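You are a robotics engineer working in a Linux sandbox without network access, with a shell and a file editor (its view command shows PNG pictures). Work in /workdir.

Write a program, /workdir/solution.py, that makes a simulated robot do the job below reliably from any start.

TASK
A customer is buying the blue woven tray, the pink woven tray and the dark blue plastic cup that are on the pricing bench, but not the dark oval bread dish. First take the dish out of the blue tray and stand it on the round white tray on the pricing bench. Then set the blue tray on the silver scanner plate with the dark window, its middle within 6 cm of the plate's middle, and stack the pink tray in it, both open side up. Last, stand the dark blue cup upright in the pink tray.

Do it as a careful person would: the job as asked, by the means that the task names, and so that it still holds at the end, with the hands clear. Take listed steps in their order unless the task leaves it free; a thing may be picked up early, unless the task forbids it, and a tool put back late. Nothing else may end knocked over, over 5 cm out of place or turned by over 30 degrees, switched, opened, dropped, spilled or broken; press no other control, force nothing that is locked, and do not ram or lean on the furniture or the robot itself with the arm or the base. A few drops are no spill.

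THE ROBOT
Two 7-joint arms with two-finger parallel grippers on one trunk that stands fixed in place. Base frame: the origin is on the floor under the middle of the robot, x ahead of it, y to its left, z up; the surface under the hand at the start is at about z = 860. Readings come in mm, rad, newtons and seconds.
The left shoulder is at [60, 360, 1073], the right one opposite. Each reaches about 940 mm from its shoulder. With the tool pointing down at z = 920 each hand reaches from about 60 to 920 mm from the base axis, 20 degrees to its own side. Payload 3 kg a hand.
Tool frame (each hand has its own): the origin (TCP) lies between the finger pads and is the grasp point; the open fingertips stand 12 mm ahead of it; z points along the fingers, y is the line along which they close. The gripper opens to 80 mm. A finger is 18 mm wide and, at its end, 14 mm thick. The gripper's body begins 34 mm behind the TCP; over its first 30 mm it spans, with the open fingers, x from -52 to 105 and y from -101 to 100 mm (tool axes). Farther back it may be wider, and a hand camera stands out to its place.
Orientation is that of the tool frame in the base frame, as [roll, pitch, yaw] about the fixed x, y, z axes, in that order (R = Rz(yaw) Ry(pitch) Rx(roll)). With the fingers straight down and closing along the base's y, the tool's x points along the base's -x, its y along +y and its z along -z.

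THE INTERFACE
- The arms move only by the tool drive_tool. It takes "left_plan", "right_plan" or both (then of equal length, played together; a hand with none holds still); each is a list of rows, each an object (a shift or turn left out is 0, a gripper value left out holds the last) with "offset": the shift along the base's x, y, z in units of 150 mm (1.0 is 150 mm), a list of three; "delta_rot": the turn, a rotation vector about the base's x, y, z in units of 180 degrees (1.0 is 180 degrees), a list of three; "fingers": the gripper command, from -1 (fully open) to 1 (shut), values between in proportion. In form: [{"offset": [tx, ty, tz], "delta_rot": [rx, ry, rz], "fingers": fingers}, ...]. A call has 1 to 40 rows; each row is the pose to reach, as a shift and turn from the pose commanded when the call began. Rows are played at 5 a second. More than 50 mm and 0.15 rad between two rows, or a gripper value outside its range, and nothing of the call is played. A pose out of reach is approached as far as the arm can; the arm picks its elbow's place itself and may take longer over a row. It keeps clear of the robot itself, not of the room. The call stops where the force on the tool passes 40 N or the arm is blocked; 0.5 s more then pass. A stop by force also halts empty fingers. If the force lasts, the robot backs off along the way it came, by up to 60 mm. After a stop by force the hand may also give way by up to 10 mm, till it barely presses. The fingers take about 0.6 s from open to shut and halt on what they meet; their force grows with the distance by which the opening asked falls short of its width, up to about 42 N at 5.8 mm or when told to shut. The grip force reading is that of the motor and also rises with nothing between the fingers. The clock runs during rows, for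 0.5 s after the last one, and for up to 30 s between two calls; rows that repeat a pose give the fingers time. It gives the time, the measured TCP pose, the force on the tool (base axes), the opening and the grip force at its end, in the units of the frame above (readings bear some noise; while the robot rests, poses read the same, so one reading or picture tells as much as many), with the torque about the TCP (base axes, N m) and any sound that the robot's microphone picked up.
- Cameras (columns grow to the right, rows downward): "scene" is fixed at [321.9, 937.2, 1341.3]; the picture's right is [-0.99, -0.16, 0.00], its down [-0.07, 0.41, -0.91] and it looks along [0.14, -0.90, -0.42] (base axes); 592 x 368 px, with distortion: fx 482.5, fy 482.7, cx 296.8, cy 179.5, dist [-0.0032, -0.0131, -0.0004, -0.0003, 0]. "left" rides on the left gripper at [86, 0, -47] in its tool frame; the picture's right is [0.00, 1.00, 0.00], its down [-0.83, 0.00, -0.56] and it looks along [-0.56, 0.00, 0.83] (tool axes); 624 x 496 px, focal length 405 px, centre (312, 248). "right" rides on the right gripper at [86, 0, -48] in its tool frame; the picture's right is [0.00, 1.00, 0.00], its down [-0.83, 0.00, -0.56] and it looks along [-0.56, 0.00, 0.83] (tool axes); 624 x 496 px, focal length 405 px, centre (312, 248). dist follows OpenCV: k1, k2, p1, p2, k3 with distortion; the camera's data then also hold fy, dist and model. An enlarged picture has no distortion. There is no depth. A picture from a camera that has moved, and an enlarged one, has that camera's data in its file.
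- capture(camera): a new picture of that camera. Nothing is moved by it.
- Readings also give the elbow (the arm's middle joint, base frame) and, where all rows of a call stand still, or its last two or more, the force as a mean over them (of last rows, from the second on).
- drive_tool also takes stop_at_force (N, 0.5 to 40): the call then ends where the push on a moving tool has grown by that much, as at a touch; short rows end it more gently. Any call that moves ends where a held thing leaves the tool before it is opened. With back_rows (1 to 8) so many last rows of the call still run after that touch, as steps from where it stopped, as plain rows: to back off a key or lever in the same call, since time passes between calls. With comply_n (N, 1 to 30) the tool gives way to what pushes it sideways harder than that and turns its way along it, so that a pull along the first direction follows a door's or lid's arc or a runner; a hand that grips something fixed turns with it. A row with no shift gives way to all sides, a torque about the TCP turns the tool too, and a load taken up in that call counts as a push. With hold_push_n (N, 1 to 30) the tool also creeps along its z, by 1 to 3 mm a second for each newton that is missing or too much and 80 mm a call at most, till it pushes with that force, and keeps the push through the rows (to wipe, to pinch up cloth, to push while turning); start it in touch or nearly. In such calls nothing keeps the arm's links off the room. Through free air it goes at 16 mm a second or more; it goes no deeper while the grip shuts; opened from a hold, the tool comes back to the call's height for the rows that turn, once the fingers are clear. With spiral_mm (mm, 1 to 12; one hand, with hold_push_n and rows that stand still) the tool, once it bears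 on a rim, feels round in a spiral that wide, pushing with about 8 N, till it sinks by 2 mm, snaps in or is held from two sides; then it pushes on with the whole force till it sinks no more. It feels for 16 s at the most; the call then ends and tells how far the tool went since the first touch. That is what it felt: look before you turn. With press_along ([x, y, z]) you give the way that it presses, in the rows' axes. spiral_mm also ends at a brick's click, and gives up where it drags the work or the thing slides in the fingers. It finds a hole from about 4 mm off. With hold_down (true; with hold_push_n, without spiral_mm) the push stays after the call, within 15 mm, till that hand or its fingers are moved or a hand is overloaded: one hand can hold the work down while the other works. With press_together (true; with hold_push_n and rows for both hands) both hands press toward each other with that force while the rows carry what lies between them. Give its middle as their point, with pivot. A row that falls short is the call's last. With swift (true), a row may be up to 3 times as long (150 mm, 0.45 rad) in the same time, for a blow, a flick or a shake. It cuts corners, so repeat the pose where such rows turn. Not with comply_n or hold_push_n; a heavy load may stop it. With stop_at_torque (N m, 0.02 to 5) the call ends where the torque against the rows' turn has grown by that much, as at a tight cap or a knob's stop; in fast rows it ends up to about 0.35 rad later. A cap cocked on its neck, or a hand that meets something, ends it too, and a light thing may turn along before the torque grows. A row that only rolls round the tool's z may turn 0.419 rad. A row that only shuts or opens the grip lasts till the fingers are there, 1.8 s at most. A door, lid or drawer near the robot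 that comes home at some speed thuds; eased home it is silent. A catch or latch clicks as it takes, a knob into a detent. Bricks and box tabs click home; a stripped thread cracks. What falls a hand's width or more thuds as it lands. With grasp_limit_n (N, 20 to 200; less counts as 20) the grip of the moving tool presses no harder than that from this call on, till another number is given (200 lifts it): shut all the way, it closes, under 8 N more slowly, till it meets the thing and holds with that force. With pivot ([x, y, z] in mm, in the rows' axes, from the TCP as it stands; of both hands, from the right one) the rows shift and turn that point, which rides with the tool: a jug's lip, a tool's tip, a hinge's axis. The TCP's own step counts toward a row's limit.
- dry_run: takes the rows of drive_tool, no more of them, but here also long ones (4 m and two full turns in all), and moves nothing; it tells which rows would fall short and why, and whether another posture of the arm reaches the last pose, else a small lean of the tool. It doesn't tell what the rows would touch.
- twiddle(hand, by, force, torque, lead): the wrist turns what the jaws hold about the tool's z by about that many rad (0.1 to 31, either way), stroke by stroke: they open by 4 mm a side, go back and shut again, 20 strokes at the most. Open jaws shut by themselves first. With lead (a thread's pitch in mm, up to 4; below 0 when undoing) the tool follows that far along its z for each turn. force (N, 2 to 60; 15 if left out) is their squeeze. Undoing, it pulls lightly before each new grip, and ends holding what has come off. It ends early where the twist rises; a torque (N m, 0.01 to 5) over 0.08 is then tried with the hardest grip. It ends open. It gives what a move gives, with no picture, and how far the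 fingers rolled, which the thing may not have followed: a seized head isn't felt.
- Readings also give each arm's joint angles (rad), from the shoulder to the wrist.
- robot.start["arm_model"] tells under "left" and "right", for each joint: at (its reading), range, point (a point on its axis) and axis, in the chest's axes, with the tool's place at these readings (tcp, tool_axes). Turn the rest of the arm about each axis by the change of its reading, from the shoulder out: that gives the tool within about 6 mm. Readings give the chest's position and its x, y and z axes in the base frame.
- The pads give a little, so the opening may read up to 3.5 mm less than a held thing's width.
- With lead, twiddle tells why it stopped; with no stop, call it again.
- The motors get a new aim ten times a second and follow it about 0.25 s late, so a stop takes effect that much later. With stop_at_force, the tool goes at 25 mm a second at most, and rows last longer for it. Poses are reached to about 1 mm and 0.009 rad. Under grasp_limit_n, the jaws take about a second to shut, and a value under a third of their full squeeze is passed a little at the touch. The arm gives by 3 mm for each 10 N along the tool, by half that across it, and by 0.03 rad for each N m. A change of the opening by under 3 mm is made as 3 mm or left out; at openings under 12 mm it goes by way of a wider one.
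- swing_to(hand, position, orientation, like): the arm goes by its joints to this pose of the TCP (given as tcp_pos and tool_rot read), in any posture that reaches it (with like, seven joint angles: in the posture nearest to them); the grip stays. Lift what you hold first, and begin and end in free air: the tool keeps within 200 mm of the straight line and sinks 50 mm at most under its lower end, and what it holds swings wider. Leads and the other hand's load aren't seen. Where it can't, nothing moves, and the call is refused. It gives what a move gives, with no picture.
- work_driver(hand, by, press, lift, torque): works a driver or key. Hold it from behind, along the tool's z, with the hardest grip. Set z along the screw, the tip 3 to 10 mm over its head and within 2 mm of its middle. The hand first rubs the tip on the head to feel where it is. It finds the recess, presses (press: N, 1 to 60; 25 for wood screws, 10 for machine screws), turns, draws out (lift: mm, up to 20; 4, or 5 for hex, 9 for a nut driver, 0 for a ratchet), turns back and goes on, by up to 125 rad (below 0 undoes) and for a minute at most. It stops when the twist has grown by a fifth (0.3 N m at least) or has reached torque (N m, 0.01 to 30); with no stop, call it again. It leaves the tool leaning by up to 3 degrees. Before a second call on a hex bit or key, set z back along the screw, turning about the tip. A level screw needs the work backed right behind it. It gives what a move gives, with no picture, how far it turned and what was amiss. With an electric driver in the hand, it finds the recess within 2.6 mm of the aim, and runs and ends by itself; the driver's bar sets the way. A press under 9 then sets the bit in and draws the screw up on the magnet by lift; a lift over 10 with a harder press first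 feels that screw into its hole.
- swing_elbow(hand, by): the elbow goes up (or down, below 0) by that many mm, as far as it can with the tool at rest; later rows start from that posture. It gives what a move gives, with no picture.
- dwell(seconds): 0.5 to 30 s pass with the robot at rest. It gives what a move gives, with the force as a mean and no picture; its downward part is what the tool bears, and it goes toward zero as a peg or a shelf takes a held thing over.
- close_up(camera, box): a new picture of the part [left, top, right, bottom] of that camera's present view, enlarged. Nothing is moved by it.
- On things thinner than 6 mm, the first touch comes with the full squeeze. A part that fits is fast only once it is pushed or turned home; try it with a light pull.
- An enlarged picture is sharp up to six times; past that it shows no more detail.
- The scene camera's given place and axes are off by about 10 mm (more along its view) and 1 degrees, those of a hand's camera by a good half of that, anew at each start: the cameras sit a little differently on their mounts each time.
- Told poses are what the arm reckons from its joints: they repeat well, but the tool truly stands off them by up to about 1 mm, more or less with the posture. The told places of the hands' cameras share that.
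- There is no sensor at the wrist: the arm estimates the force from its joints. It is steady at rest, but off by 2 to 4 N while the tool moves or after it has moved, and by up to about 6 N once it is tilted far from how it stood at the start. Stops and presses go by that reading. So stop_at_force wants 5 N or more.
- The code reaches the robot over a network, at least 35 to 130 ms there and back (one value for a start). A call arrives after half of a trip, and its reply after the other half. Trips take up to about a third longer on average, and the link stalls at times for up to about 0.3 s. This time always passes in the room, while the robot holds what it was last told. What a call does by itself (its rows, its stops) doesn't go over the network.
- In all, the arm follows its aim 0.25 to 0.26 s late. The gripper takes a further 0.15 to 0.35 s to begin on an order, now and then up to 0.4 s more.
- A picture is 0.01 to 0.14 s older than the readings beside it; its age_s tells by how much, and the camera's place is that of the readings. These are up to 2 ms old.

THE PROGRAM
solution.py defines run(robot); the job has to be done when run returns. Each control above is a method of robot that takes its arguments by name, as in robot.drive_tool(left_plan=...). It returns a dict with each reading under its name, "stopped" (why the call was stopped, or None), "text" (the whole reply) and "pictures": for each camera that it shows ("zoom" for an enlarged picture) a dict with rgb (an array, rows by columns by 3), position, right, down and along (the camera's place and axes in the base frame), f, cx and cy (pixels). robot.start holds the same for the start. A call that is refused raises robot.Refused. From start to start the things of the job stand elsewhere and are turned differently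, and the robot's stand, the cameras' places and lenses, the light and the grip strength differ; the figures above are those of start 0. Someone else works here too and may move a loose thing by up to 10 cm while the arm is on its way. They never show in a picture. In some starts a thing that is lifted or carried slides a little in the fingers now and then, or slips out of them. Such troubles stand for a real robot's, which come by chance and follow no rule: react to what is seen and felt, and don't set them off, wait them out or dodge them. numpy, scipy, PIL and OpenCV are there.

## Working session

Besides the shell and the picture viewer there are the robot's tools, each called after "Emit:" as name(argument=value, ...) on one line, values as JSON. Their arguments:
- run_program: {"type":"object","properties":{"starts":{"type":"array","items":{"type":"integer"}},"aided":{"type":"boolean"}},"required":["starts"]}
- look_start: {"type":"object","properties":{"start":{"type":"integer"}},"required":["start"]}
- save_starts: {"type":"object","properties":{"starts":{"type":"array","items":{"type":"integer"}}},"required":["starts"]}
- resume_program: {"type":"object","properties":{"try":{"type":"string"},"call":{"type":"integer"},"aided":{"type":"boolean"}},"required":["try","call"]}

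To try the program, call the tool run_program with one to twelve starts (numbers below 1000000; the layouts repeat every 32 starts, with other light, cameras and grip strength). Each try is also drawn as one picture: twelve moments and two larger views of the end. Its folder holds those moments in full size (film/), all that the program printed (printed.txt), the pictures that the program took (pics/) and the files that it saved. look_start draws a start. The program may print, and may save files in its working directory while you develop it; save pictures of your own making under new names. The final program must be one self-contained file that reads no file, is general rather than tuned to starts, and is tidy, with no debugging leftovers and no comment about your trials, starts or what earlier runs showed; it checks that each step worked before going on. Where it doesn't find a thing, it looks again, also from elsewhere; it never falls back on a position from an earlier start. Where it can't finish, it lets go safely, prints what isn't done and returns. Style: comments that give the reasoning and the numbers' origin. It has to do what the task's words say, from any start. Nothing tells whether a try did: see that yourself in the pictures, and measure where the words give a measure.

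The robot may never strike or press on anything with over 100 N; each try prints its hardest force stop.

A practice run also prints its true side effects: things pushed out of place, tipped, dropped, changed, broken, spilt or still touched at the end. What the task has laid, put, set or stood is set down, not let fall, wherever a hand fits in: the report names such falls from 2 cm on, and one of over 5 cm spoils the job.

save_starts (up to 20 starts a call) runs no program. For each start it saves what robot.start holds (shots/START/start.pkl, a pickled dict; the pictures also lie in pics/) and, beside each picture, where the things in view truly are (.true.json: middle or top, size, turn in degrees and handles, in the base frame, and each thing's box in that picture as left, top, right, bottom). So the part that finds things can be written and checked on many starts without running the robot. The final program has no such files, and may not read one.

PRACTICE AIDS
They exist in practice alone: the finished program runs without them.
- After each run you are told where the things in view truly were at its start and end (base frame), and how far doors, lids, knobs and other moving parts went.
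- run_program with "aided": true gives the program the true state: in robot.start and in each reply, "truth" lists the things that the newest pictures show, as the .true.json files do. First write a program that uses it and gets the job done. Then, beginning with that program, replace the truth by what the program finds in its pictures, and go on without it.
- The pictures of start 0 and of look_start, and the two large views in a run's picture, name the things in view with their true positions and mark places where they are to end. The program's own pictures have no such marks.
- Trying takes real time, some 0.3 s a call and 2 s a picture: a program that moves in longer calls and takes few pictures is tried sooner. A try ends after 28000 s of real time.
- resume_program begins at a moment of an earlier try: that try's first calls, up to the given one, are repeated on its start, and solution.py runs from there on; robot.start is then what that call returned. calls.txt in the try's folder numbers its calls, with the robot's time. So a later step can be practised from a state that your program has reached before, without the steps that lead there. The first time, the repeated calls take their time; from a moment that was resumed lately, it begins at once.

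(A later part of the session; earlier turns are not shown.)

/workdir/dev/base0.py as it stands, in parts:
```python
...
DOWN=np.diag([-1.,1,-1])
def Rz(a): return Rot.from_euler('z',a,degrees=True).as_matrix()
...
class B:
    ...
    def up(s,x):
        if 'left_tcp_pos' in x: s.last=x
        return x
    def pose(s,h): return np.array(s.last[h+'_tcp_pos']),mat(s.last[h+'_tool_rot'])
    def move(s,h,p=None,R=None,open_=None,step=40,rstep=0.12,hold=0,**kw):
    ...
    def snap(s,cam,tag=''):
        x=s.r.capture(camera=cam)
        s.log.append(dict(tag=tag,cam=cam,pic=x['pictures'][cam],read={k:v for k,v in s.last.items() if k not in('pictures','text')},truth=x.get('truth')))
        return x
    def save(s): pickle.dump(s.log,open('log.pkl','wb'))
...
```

```bash
cd /workdir/runs/003_start0; ls . pics film; head -c 3000 printed.txt; cat calls.txt | head -30
```

```text
.:
calls.txt
film
film.png
log.pkl
pics
printed.txt
solution.py

film:
00_0s.png
01_5s.png
02_5s.png
03_13s.png
04_13s.png
05_19s.png
06_19s.png
07_26s.png
08_26s.png
09_29s.png
10_29s.png
11_29s.png

pics:
000_left.json
000_left.png
000_right.json
000_right.png
000_scene.json
000_scene.png
001_left.json
001_left.png
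002_zoom.json
002_zoom.png
003_zoom.json
003_zoom.png
004_zoom.json
004_zoom.png
005_zoom.json
005_zoom.png
007_left.json
007_left.png
009_left.json
009_left.png
012_left.json
012_left.png
015_left.json
015_left.png
018_right.json
018_right.png
021_right.json
021_right.png
023_right.json
023_right.png
026_right.json
026_right.png
029_scene.json
029_scene.png
dict_keys(['stopped', 'text', 'taken', 'truth', 'pictures']) taken
dict_keys(['stopped', 'text', '1.79 times; it has an f, cx and cy of its own', 'truth', 'pictures']) 1.79 times; it has an f, cx and cy of its own {'position': array([ 321.9,  937.2, 1341.3]), 'right': array([-0.9876, -0.1573,  0.    ]), 'down': array([-0.0659,  0.4139, -0.9079]), 'along': array([ 0.1428, -0.8966, -0.4191]), 'f': 861.9, 'cx': 532.5, 'cy': 51.0, 'age_s': 0.047} (373, 592, 3)
left t 2.8 to [ 450.  350. 1400.] err [-0.2  0.6  0. ] 0.003 F [-0.7, 1.1, -0.1] T [-0.12, -0.06, 0.08] op 80.1 0.0 stop None []
time_s: 2.8
left_tcp_pos: [449.8, 350.6, 1400.0]
left_tool_rot: [-3.14, 0.002, 3.142]
left_contact_force: [-0.7, 1.1, -0.1]
left_torque: [-0.12, -0.06, 0.08]
left_opening: 80.1
left_gripper_force: 0.0
left_joint angles: [0.112, -0.353, -0.061, 1.573, -0.021, 1.918, 0.047]
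left_elbow: [29.0, 369.0, 1397.9]
right_tcp_pos: [547.5, -304.3, 1151.1]
right_tool_rot: [3.141, 0.0, 3.141]
right_contact_force: [1.7, -0.6, 0.5]
right_torque: [0.08, 0.21, 0.09]
right_opening: 80.1
right_gripper_force: 0.0
right_joint angles: [0.03, -0.22, 0.077, 2.107, 0.017, 1.255, 0.099]
right_elbow: [71.0, -352.9, 1398.9]
left joints allow a turn about the tool's z of: [4.887, -2.094]
chest position: [0.3, -0.0, 1073.0]
chest axes: [[1.0, 0.0001, -0.0002], [-0.0001, 1.0, 0.0], [0.0002, 0.0, 1.0]]
left t 5.0 to [ 520.  350. 1350.] err [-0.1 -0.4 -0.1] 0.003 F [-1.3, -0.4, -0.2] T [-0.11, 0.04, 0.13] op 80.1 0.0 stop None []
left t 8.4 to [ 520.  350. 1300.] err [0.4 0.1 0.3] 0.004 F [-1.1, 0.0, 1.9] T [-0.11, -0.03, 0.04] op 80.1 0.0 stop None []
left t 12.7 to [ 520.  250. 1300.] err [ 0.   0.2 -0.2] 0.008 F [-1.5, 2.4, 1.1] T [-0.37, -0.08, 0.07] op 80.1 0.1 stop None []
left t 15.1 to [ 450.  350. 1300.] err [ 0.1 -0.1 -0.5] 0.011 F [-0.8, 2.8, -0.3] T [-0.41, 0.02, 0.13] op 80.1 0.1 stop None []
right t 17.1 to [ 450. -350. 1400.] err [-0.8  0.3 -0.1] 0.002 F [0.1, -2.0, 0.5] T [0.32, 0.05, 0.07] op 80.1 0.0 stop None []
time_s: 17.1
left_tcp_pos: [450.5, 349.6, 1299.6]
left_tool_rot: [-3.134, 0.003, 3.137]
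left_contact_force: [-2.1, 0.7, 0.7]
left_torque: [-0.19, -0.15, 0.01]
left_opening: 80.1
left_gripper_force: 0.1
left_joint angles: [0.154, -0.487, -0.093, 1.969, -0.037, 1.653, 0.063]
left_elbow: [-13.0, 378.9, 1390.9]
right_tcp_pos: [449.2, -349.7, 1399.9]
right_tool_rot: [3.141, 0.002, 3.141]
right_contact_force: [0.1, -2.0, 0.5]
right_torque: [0.32, 0.05, 0.07]
right_opening: 80.1
right_gripper_force: 0.0
right_joint angles: [0.003, -0.353, 0.016, 1.574, 0.005, 1.918, 0.019]
right_elbow: [27.9, -359.1, 1397.9]
right joints allow a turn about the tool's z of: [2.094, -3.84]
chest position: [0.3, -0.0, 1073.0]
chest axes: [[1.0, 0.0, -0.0002], [0.0, 1.0, 0.0], [0.0002, 0.0, 1.0]]
right t 19.2 to [ 520. -350. 1350.] err [-0.4 -0.7  1. ] 0.004 F [1.3, -1.4, 0.8] T [0.09, 0.14, -0.02] op 80.1 0.2 stop None []
right t 21.9 to [ 520. -350. 1300.] err [ 0.2  0.1 -0.9] 0.006 F [0.6, -1.2, 2.41 0.1 s capture
2 0.1 s close_up
3 0.1 s close_up
4 0.2 s close_up
5 0.3 s close_up
6 2.8 s drive_tool
7 2.9 s capture
8 5.0 s drive_tool
9 5.0 s capture
10 8.4 s drive_tool
11 8.4 s capture
12 12.7 s drive_tool
13 12.8 s capture
14 15.1 s drive_tool
15 17.1 s drive_tool
16 17.1 s capture
17 19.2 s drive_tool
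18 19.3 s capture
19 21.9 s drive_tool
20 21.9 s capture
21 26.1 s drive_tool
22 26.1 s capture
23 29.2 s drive_tool
24 29.3 s dry_run
25 29.3 s capture
```

```bash
cd /workdir; cat > dev/mont.py <<'E'
import sys,cv2,numpy as np
def mont(ims,cols,out,w=None):
    ims=[cv2.imread(i) if isinstance(i,str) else i for i in ims]
    if w: ims=[cv2.resize(i,(w,int(i.shape[0]*w/i.shape[1])),interpolation=cv2.INTER_AREA if w<i.shape[1] else cv2.INTER_CUBIC) for i in ims]
    H=max(i.shape[0] for i in ims);W=max(i.shape[1] for i in ims)
    rows=-(-len(ims)//cols); M=np.zeros((rows*H,cols*W,3),np.uint8)
    for k,i in enumerate(ims): M[k//cols*H:k//cols*H+i.shape[0],k%cols*W:k%cols*W+i.shape[1]]=i
    cv2.imwrite(out,M)
if __name__=='__main__':
    mont(sys.argv[4:],int(sys.argv[2]),sys.argv[1],int(sys.argv[3]) or None)
E
P=runs/003_start0/pics; python3 dev/mont.py view/a.png 2 0 $P/00[2-5]_zoom.png; python3 dev/mont.py view/b.png 3 0 $P/007_left.png $P/009_left.png $P/012_left.png $P/018_right.png $P/021_right.png $P/026_right.png
```

```text
(no output)
```

View /workdir/view/a.png

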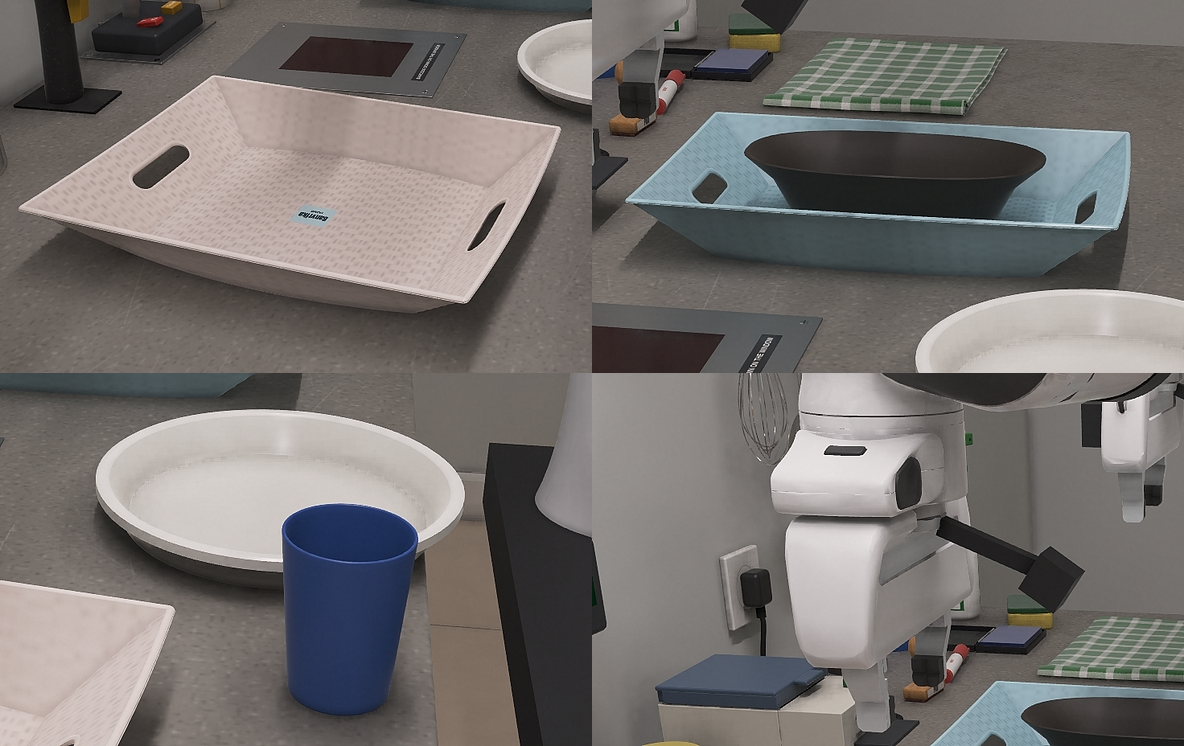

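View /workdir/view/b.png

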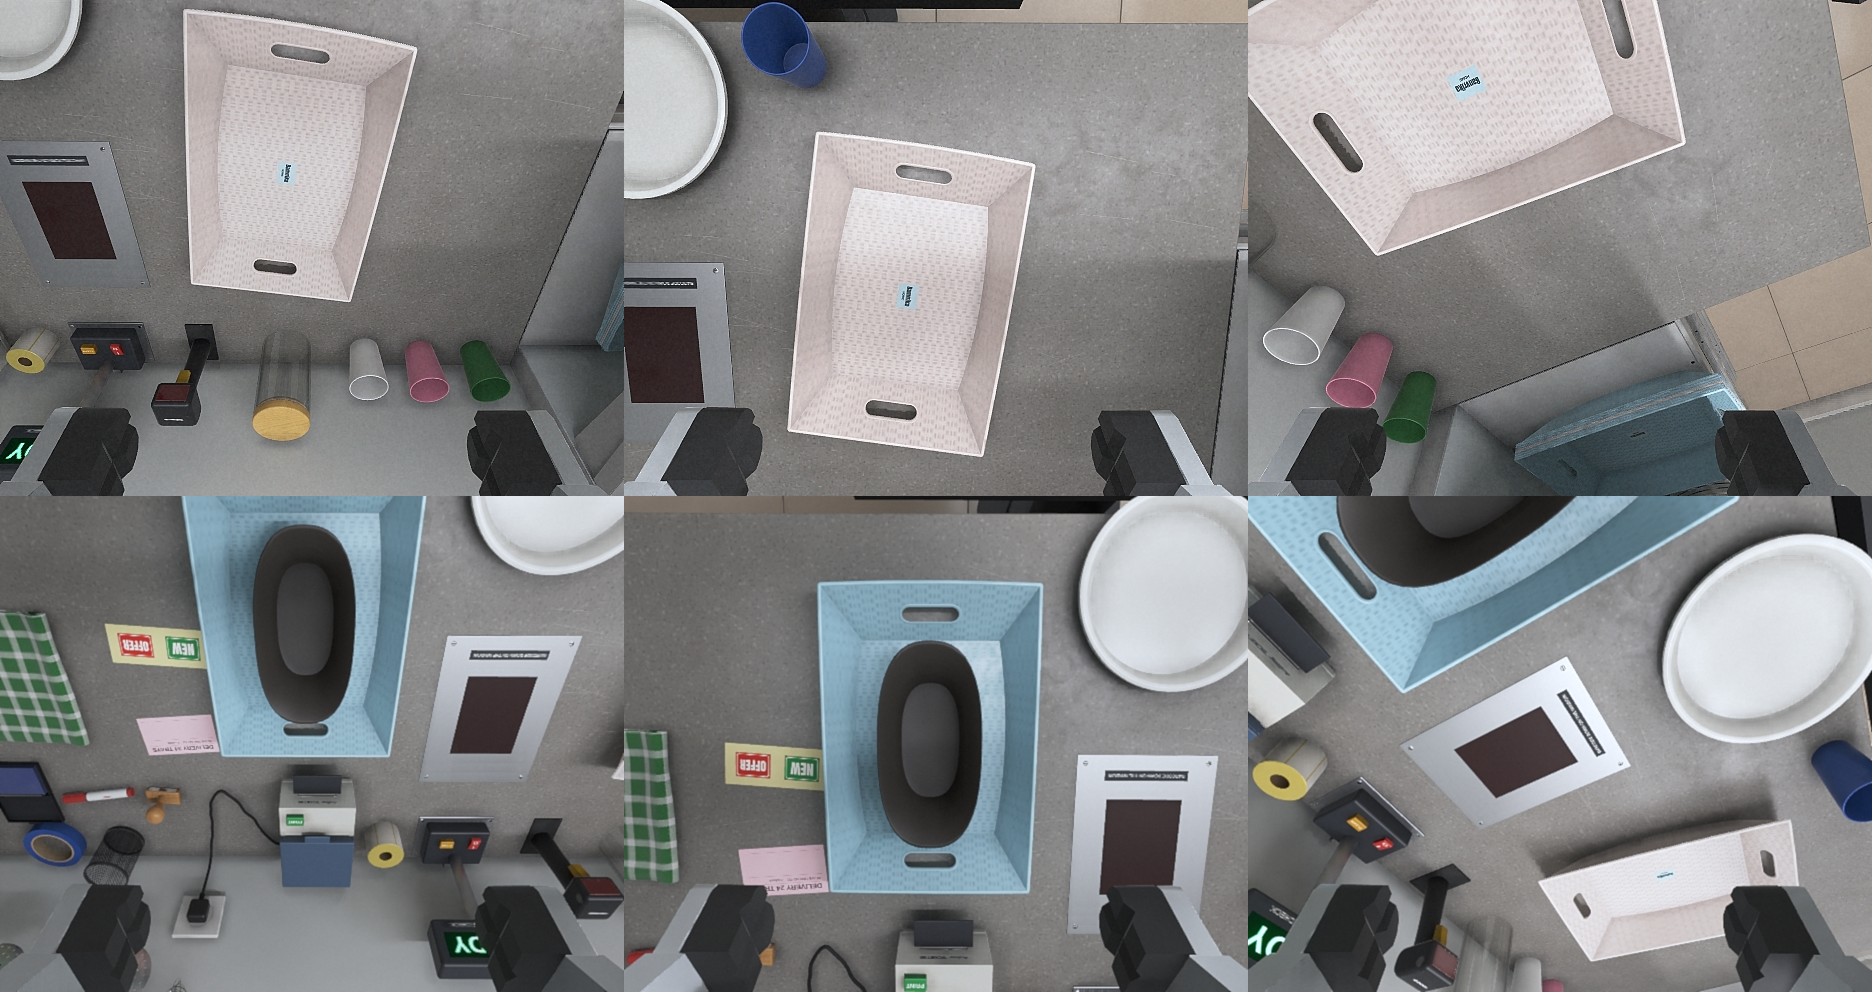

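```bash
cd /workdir; python3 -c "
import pickle,numpy as np
from scipy.spatial.transform import Rotation as Rot
for s in range(32):
    d=pickle.load(open(f'shots/{s}/start.pkl','rb'))
    o=[]
    for c in('left','right'):
        p=d['pictures'][c]; R=Rot.from_euler('xyz',d[c+'_tool_rot']).as_matrix()
        o.append((p['rgb'].shape[:2],p['f'],p['cx'],p['cy'],p.get('dist'),(R.T@(p['position']-d[c+'_tcp_pos'])).round().tolist(),(R.T@p['along']).round(3).tolist()))
    p=d['pictures']['scene']
    print(s,*o,p['rgb'].shape[:2],p['f'])
" | head -20;  python3 dev/mont.py view/a.png 6 320 $(for s in 1 2 3 4 5 6 8 9 10 11 13 14 15 17 18 20 21 22 24 25 26 28 29 31; do echo shots/$s/pics/000_left.png; done)
```

```text
0 ((496, 624), 405.4, 312.0, 248.0, None, [85.0, 0.0, -48.0], [-0.562, 0.001, 0.827]) ((496, 624), 405.4, 312.0, 248.0, None, [86.0, -0.0, -48.0], [-0.561, 0.0, 0.828]) (368, 592) 482.5
1 ((496, 624), 405.4, 312.0, 248.0, None, [86.0, 1.0, -48.0], [-0.565, 0.0, 0.825]) ((496, 624), 405.4, 312.0, 248.0, None, [86.0, -0.0, -48.0], [-0.564, 0.0, 0.826]) (368, 592) 498.9
2 ((496, 624), 405.4, 312.0, 248.0, None, [85.0, -0.0, -48.0], [-0.563, -0.001, 0.826]) ((496, 624), 405.4, 312.0, 248.0, None, [86.0, -0.0, -48.0], [-0.562, -0.0, 0.827]) (368, 592) 452.2
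3 ((496, 624), 405.4, 312.0, 248.0, None, [86.0, 0.0, -48.0], [-0.562, -0.001, 0.827]) ((496, 624), 405.4, 312.0, 248.0, None, [86.0, 0.0, -48.0], [-0.562, -0.001, 0.827]) (368, 592) 498.9
4 ((496, 624), 405.4, 312.0, 248.0, None, [86.0, 0.0, -47.0], [-0.563, 0.001, 0.827]) ((496, 624), 405.4, 312.0, 248.0, None, [86.0, 0.0, -48.0], [-0.562, 0.002, 0.827]) (368, 592) 498.9
5 ((496, 624), 405.4, 312.0, 248.0, None, [85.0, 1.0, -47.0], [-0.562, 0.001, 0.827]) ((496, 624), 405.4, 312.0, 248.0, None, [86.0, 0.0, -48.0], [-0.562, 0.0, 0.827]) (368, 592) 463.3
6 ((496, 624), 405.4, 312.0, 248.0, None, [85.0, 0.0, -48.0], [-0.562, -0.0, 0.827]) ((496, 624), 405.4, 312.0, 248.0, None, [85.0, -0.0, -48.0], [-0.561, -0.001, 0.828]) (368, 592) 498.9
7 ((496, 624), 405.4, 312.0, 248.0, None, [86.0, 0.0, -48.0], [-0.562, -0.0, 0.827]) ((496, 624), 405.4, 312.0, 248.0, None, [86.0, 0.0, -48.0], [-0.562, -0.001, 0.827]) (368, 592) 468.8
8 ((496, 624), 405.4, 312.0, 248.0, None, [85.0, -0.0, -48.0], [-0.563, -0.002, 0.826]) ((496, 624), 405.4, 312.0, 248.0, None, [86.0, -0.0, -48.0], [-0.563, -0.0, 0.826]) (368, 592) 498.9
9 ((496, 624), 405.4, 312.0, 248.0, None, [85.0, 0.0, -48.0], [-0.561, 0.002, 0.828]) ((496, 624), 405.4, 312.0, 248.0, None, [86.0, -0.0, -48.0], [-0.561, 0.002, 0.828]) (368, 592) 498.9
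10 ((496, 624), 405.4, 312.0, 248.0, None, [83.0, -0.0, -44.0], [-0.562, 0.0, 0.827]) ((496, 624), 405.4, 312.0, 248.0, None, [86.0, -0.0, -48.0], [-0.563, 0.001, 0.827]) (368, 592) 498.9
11 ((496, 624), 405.4, 312.0, 248.0, None, [86.0, 1.0, -48.0], [-0.562, -0.0, 0.827]) ((496, 624), 405.4, 312.0, 248.0, None, [86.0, 0.0, -48.0], [-0.561, 0.001, 0.828]) (368, 592) 498.9
12 ((496, 624), 405.4, 312.0, 248.0, None, [85.0, -0.0, -47.0], [-0.563, 0.002, 0.827]) ((496, 624), 405.4, 312.0, 248.0, None, [86.0, -0.0, -48.0], [-0.563, 0.002, 0.826]) (368, 592) 400.4
13 ((496, 624), 405.4, 312.0, 248.0, None, [86.0, -0.0, -47.0], [-0.562, 0.001, 0.827]) ((496, 624), 405.4, 312.0, 248.0, None, [86.0, 0.0, -48.0], [-0.562, 0.001, 0.827]) (368, 592) 393.3
14 ((496, 624), 405.4, 312.0, 248.0, None, [86.0, 0.0, -48.0], [-0.562, -0.001, 0.827]) ((496, 624), 405.4, 312.0, 248.0, None, [86.0, 0.0, -48.0], [-0.563, -0.001, 0.826]) (368, 592) 422.1
15 ((496, 624), 405.4, 312.0, 248.0, None, [87.0, 0.0, -46.0], [-0.562, -0.001, 0.827]) ((496, 624), 405.4, 312.0, 248.0, None, [86.0, -0.0, -48.0], [-0.561, -0.0, 0.828]) (368, 592) 498.9
16 ((496, 624), 405.4, 312.0, 248.0, None, [86.0, -0.0, -47.0], [-0.562, -0.001, 0.827]) ((496, 624), 405.4, 312.0, 248.0, None, [86.0, -0.0, -47.0], [-0.562, 0.0, 0.827]) (368, 592) 410.9
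17 ((496, 624), 405.4, 312.0, 248.0, None, [86.0, -0.0, -48.0], [-0.562, 0.001, 0.827]) ((496, 624), 405.4, 312.0, 248.0, None, [86.0, 0.0, -48.0], [-0.562, 0.001, 0.827]) (368, 592) 449.8
18 ((496, 624), 405.4, 312.0, 248.0, None, [85.0, 0.0, -47.0], [-0.562, 0.0, 0.827]) ((496, 624), 405.4, 312.0, 248.0, None, [86.0, -0.0, -48.0], [-0.563, 0.001, 0.826]) (368, 592) 498.9
19 ((496, 624), 405.4, 312.0, 248.0, None, [85.0, 0.0, -48.0], [-0.561, -0.0, 0.828]) ((496, 624), 405.4, 312.0, 248.0, None, [86.0, -0.0, -48.0], [-0.561, 0.0, 0.828]) (368, 592) 477.6
```

View /workdir/view/a.png

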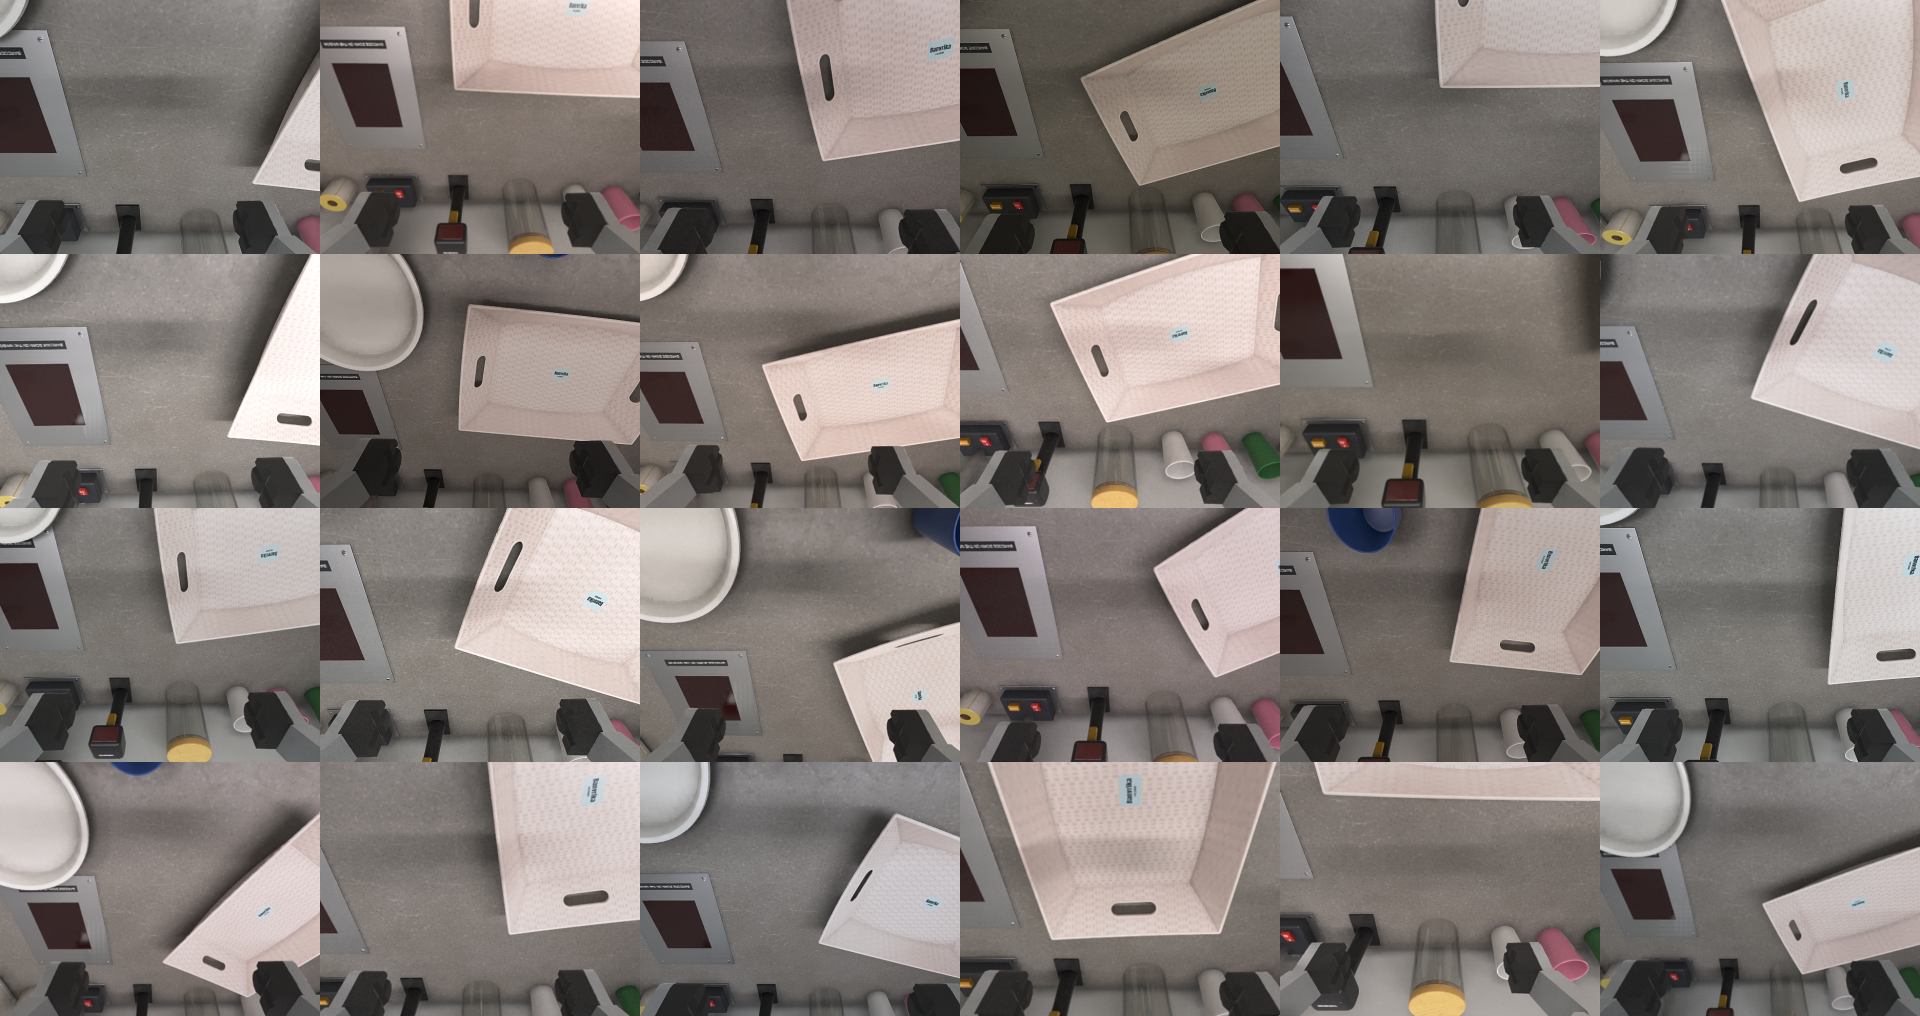

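```bash
cd /workdir
cat > dev/vis0.py <<'E'
import numpy as np, cv2, pickle, json
from scipy.spatial.transform import Rotation as Rot
from scipy.optimize import least_squares
from scipy.ndimage import map_coordinates
class V:
    def __init__(s,pic,d=None):
        s.pic=pic; s.rgb=pic['rgb']; s.f=pic['f']; s.c=np.array([pic['cx'],pic['cy']])
        s.R0=Rot.from_matrix(np.c_[pic['right'],pic['down'],pic['along']]).as_matrix(); s.t0=np.array(pic['position'],float)
        s.set(np.zeros(6) if d is None else d)
    def set(s,d):
        s.R=s.R0@Rot.from_rotvec(d[3:]).as_matrix(); s.t=s.t0+s.R0@d[:3]
    def proj(s,P):
        q=(np.asarray(P,float)-s.t)@s.R
        return q[...,:2]/q[...,2:]*s.f+s.c-0.5
    def hit(s,uv,z):
        uv=np.asarray(uv,float)+0.5
        r=np.concatenate([(uv-s.c)/s.f,np.ones(uv.shape[:-1]+(1,))],-1)@s.R.T
        return s.t+r*((z-s.t[2])/r[...,2:])
    def ortho(s,c,half,z,res=1.0,yaw=0):
        a=np.arange(-half[0],half[0]+res/2,res); b=np.arange(-half[1],half[1]+res/2,res)
        X,Y=np.meshgrid(a,-b); cs,sn=np.cos(np.radians(yaw)),np.sin(np.radians(yaw))
        uv=s.proj(np.dstack([c[0]+cs*X-sn*Y,c[1]+sn*X+cs*Y,0*X+z])).astype(np.float32)
        return cv2.remap(s.rgb,uv[...,0],uv[...,1],cv2.INTER_CUBIC)
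def grid(im,half,res,step=20):
    im=im[...,::-1].copy(); o=im.copy()
    for x in range(-int(half[0])//step*step,int(half[0])+1,step):
        u=int((x+half[0])/res); cv2.line(o,(u,0),(u,im.shape[0]),(0,0,255) if x%100==0 else (0,200,0),1)
    for y in range(-int(half[1])//step*step,int(half[1])+1,step):
        u=int((half[1]-y)/res); cv2.line(o,(0,u),(im.shape[1],u),(0,0,255) if y%100==0 else (0,200,0),1)
    return cv2.addWeighted(im,.7,o,.3,0)
E
cat > dev/t1.py <<'E'
from vis0 import *; from mont import mont
L=pickle.load(open('../runs/003_start0/log.pkl','rb'))
ims=[]
for i in (0,3,4,7):
    v=V(L[i]['pic']); ims.append(grid(v.ortho([710,-50],[160,120],862,.4),[160,120],.4))
mont(ims,2,'../view/a.png')
E
cd dev; python3 t1.py
```

```text
(no output)
```

View /workdir/view/a.png

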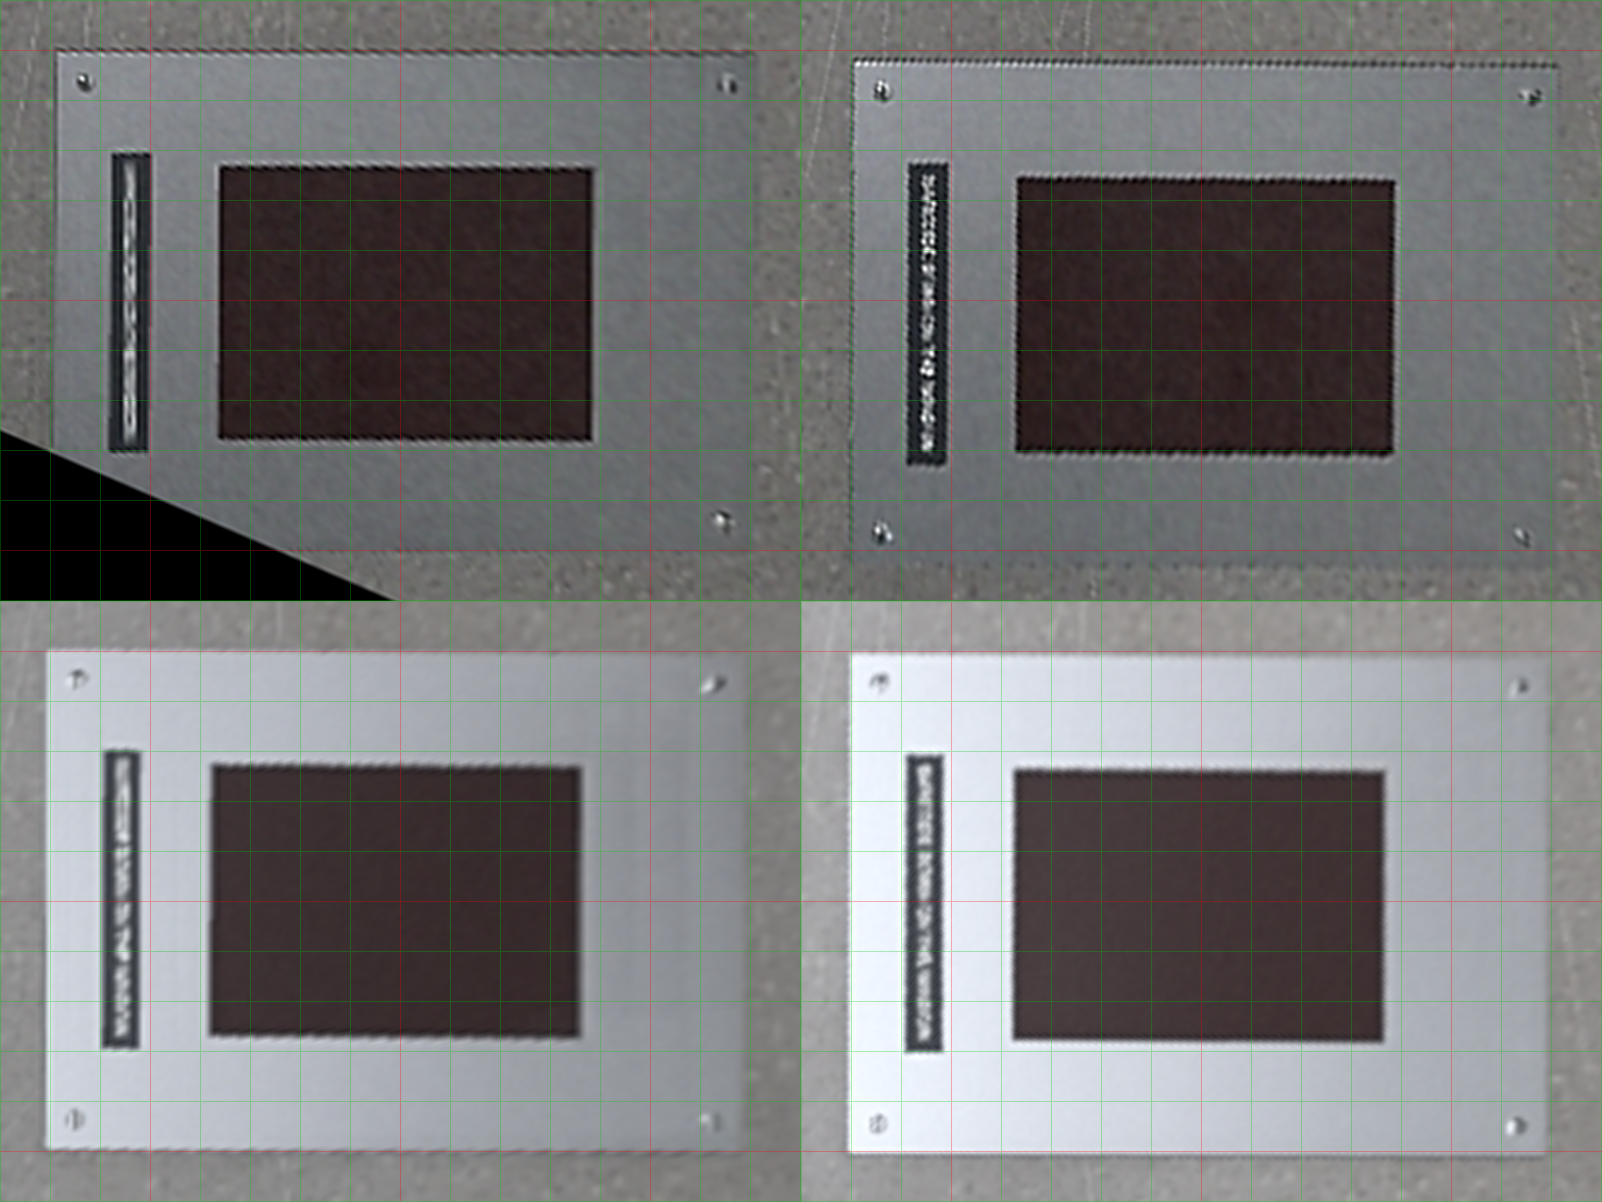

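```bash
cd /workdir/dev; cat > t1.py <<'E'
from vis0 import *; from mont import mont
L=pickle.load(open('../runs/003_start0/log.pkl','rb'))
ims=[]
for i,c,z,yaw in ((1,[613,312],923,-8),(1,[613,312],864,-8),(5,[550,-360],923,0),(5,[550,-360],868,0)):
    v=V(L[i]['pic']); ims.append(grid(v.ortho(c,[220,150],z,.5,yaw),[220,150],.5))
mont(ims,2,'../view/a.png')
E
python3 t1.py
```

```text
(no output)
```

View /workdir/view/a.png

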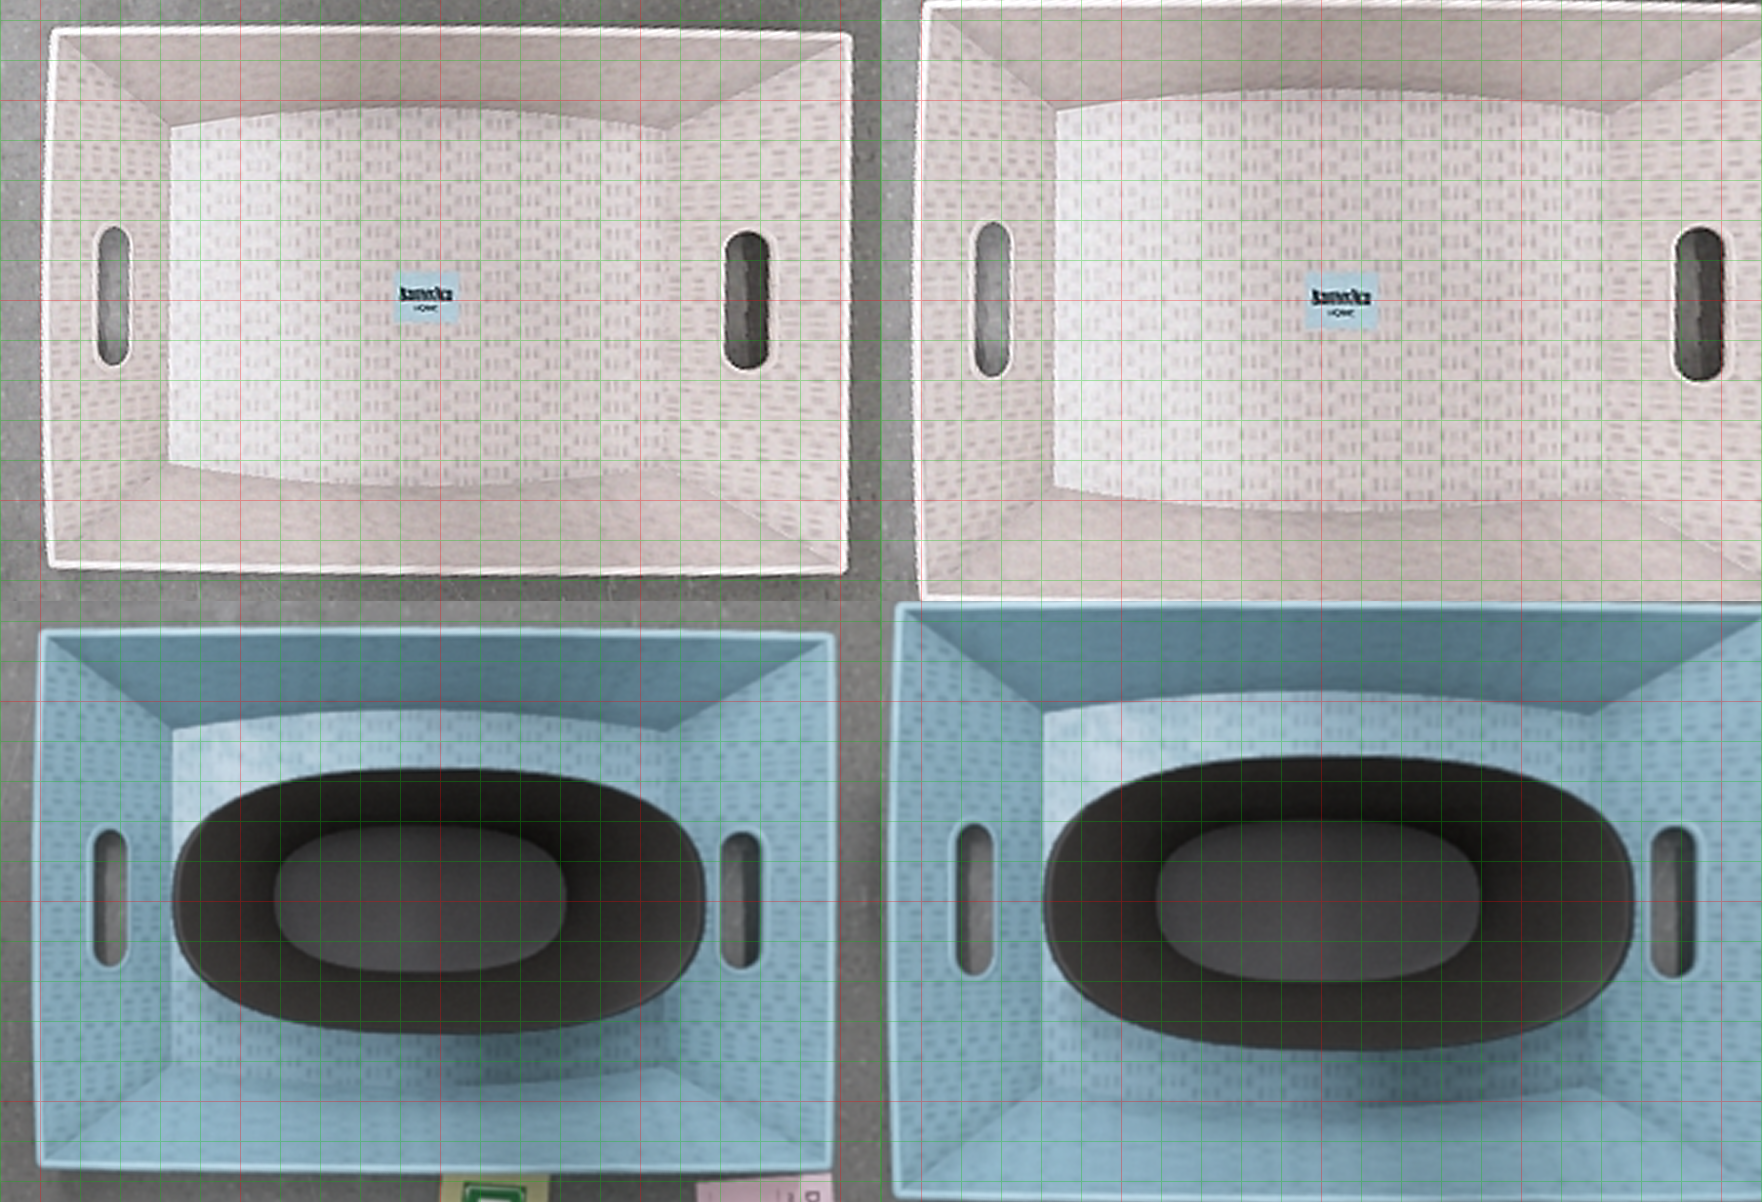

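```bash
cd /workdir
python3 - <<'E'
import json
for s in range(32):
    t=json.load(open(f'/workdir/shots/{s}/pics/000_scene.true.json'))['things']
    p=[x for x in t if x['name']=='scanner plate'][0]['top']
    print(s,[(x['name'][:7],x['centre'][0]-p[0],x['centre'][1]-p[1],x.get('yaw')) for x in t if x['name'] in('ticket printer','barcode scanner','backing card','delivery docket','round tray')])
E
cd dev; cat > e2.py <<'E'
def grip_R(nrm_deg,tilt,side):
    n=np.array([np.cos(np.radians(nrm_deg)),np.sin(np.radians(nrm_deg)),0]); t=np.radians(tilt)
    z=-(n*np.sin(t)+np.array([0,0,1])*np.cos(t)); x=side*np.cross([0,0,1],n)
    return np.c_[x,np.cross(z,x),z]
def tr(b,tag):
    x=b.snap('scene',tag)
    print(tag,[(t['name'],t['centre'],t['yaw'],t['tilt'],t['foot_top_z']) for t in x['truth'] if t['name'] in('bread dish','woven tray','plastic cup','round tray')])
def nv(a): return np.array([np.cos(np.radians(a)),np.sin(np.radians(a)),0])
Z=np.array([0,0,1.])
def run(robot):
    b=B(robot); h='right'
    b.move('left',[520,300,1300],Rz(-50)@DOWN)
    # dish
    g=np.array([550,-360,0])+nv(-90)*61+Z*923
    R=grip_R(-90,15,-1)
    b.move(h,g-R[:,2]*80,R,open_=36); b.snap(h)
    b.move(h,g,R,step=20); b.snap(h)
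    b.move(h,open_=0,hold=3); tr(b,'closed')
    x=b.up(robot.dwell(seconds=1)); print(x['right_contact_force'],x['right_torque'])
    b.move(h,g+Z*100,grip_R(-90,21,-1),step=20); tr(b,'lifted'); b.snap(h)
    x=b.up(robot.dwell(seconds=1)); print(x['right_contact_force'],x['right_torque'])
    g=np.array([352,-43,0])+nv(0)*61+Z*925
    b.move(h,g+Z*100,grip_R(0,21,-1)); tr(b,'over')
    b.move(h,g+Z*15); 
    b.move(h,g-Z*10,stop_at_force=6); tr(b,'down')
    b.move(h,open_=30,hold=2); tr(b,'open')
    p,R=b.pose(h); b.move(h,p-R[:,2]*120)
    # tray
    b.move(h,[550,-450,1100],Rz(135)@DOWN)
    g=np.array([550,-360,0])+nv(-90)*130.5+Z*914
    R=grip_R(-90,26,1)
    b.move(h,g-R[:,2]*80,R,open_=36); b.snap(h)
    b.move(h,g,R,step=20); b.snap(h)
    b.move(h,open_=0,hold=3); tr(b,'closed'); b.snap(h)
    x=b.up(robot.dwell(seconds=1)); print(x['right_contact_force'],x['right_torque'])
    b.move(h,g+Z*110,step=20); tr(b,'lifted'); b.snap(h)
    x=b.up(robot.dwell(seconds=1)); print(x['right_contact_force'],x['right_torque'])
    g=np.array([710,-50,0])+nv(180)*130.5+Z*916
    b.move(h,g+Z*110,grip_R(180,26,1),step=25,rstep=.08); tr(b,'over'); b.snap(h); b.snap('left')
    b.move(h,g+Z*70,grip_R(180,12,1),step=15); tr(b,'tilted')
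    b.move(h,g+Z*30,grip_R(180,5,1),step=15); tr(b,'tilted2')
    b.move(h,g+Z*5,grip_R(180,0,1),step=15); tr(b,'tilted3')
    b.move(h,g-Z*10,stop_at_force=8); tr(b,'down')
    b.move(h,open_=30,hold=2); tr(b,'open')
    p,R=b.pose(h); b.move(h,p-R[:,2]*120); tr(b,'end')
    b.save()
E
cat base0.py e2.py > ../solution.py
```

```text
0 [('round t', -358.0, 7.0, -2.0), ('barcode', 280.0, 175.0, -90.0), ('backing', -120.0, -530.0, -94.0), ('ticket ', 205.0, -290.0, -90.0), ('deliver', 40.0, -530.0, -86.0)]
1 [('round t', -250.0, -2.0, -89.0), ('barcode', 280.0, 175.0, -90.0)]
2 [('round t', -310.0, 0.0, -90.0), ('backing', -120.0, -530.0, -94.0)]
3 [('round t', -343.0, 17.0, 70.0), ('barcode', 280.0, 175.0, -90.0)]
4 [('round t', -297.0, -10.0, 85.0), ('barcode', 280.0, 175.0, -90.0)]
5 [('round t', -276.0, 24.0, -99.0), ('barcode', 280.0, 175.0, -90.0)]
6 [('round t', -285.0, -7.0, -12.0), ('ticket ', 205.0, -290.0, -90.0), ('deliver', 40.0, -530.0, -86.0), ('barcode', 280.0, 175.0, -90.0)]
7 [('round t', -259.0, 5.0, 94.0), ('backing', -120.0, -530.0, -94.0)]
8 [('round t', -310.0, 0.0, -90.0)]
9 [('round t', -270.0, 100.0, 80.0)]
10 [('round t', -345.0, 26.0, 6.0)]
11 [('round t', -314.0, 56.0, -79.0), ('ticket ', 205.0, -290.0, -90.0), ('deliver', 40.0, -530.0, -86.0), ('barcode', 280.0, 175.0, -90.0)]
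12 [('round t', -310.0, 0.0, -90.0), ('backing', -120.0, -530.0, -94.0), ('ticket ', 205.0, -290.0, -90.0)]
13 [('round t', -237.0, -1.0, 75.0), ('barcode', 280.0, 175.0, -90.0), ('ticket ', 205.0, -290.0, -90.0), ('deliver', 40.0, -530.0, -86.0)]
14 [('round t', -274.0, -20.0, 93.0)]
15 [('round t', -242.0, 31.0, -18.0)]
16 [('round t', -310.0, 0.0, -90.0), ('backing', -120.0, -530.0, -94.0)]
17 [('round t', -320.0, 84.0, 87.0), ('barcode', 280.0, 175.0, -90.0), ('ticket ', 205.0, -290.0, -90.0)]
18 [('round t', -343.0, 1.0, -15.0), ('backing', -120.0, -530.0, -94.0)]
19 [('round t', -303.0, -17.0, 95.0), ('barcode', 280.0, 175.0, -90.0)]
20 [('round t', -331.0, -8.0, 92.0), ('barcode', 280.0, 175.0, -90.0), ('backing', -120.0, -530.0, -94.0)]
21 [('round t', -331.0, 2.0, 180.0), ('backing', -120.0, -530.0, -94.0)]
22 [('round t', -272.0, 57.0, 177.0), ('barcode', 280.0, 175.0, -90.0)]
23 [('round t', -310.0, 0.0, -90.0)]
24 [('round t', -254.0, -12.0, 10.0), ('backing', -120.0, -530.0, -94.0)]
25 [('round t', -321.0, 23.0, 87.0), ('ticket ', 205.0, -290.0, -90.0)]
26 [('round t', -339.0, 30.0, -172.0)]
27 [('round t', -275.0, 12.0, -77.0)]
28 [('round t', -319.0, -15.0, 5.0), ('barcode', 280.0, 175.0, -90.0), ('backing', -120.0, -530.0, -94.0)]
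29 [('round t', -276.0, 22.0, 167.0), ('barcode', 280.0, 175.0, -90.0), ('backing', -120.0, -530.0, -94.0), ('deliver', 40.0, -530.0, -86.0)]
30 [('round t', -353.0, 19.0, 5.0)]
31 [('round t', -244.0, 28.0, 114.0), ('ticket ', 205.0, -290.0, -90.0)]
```

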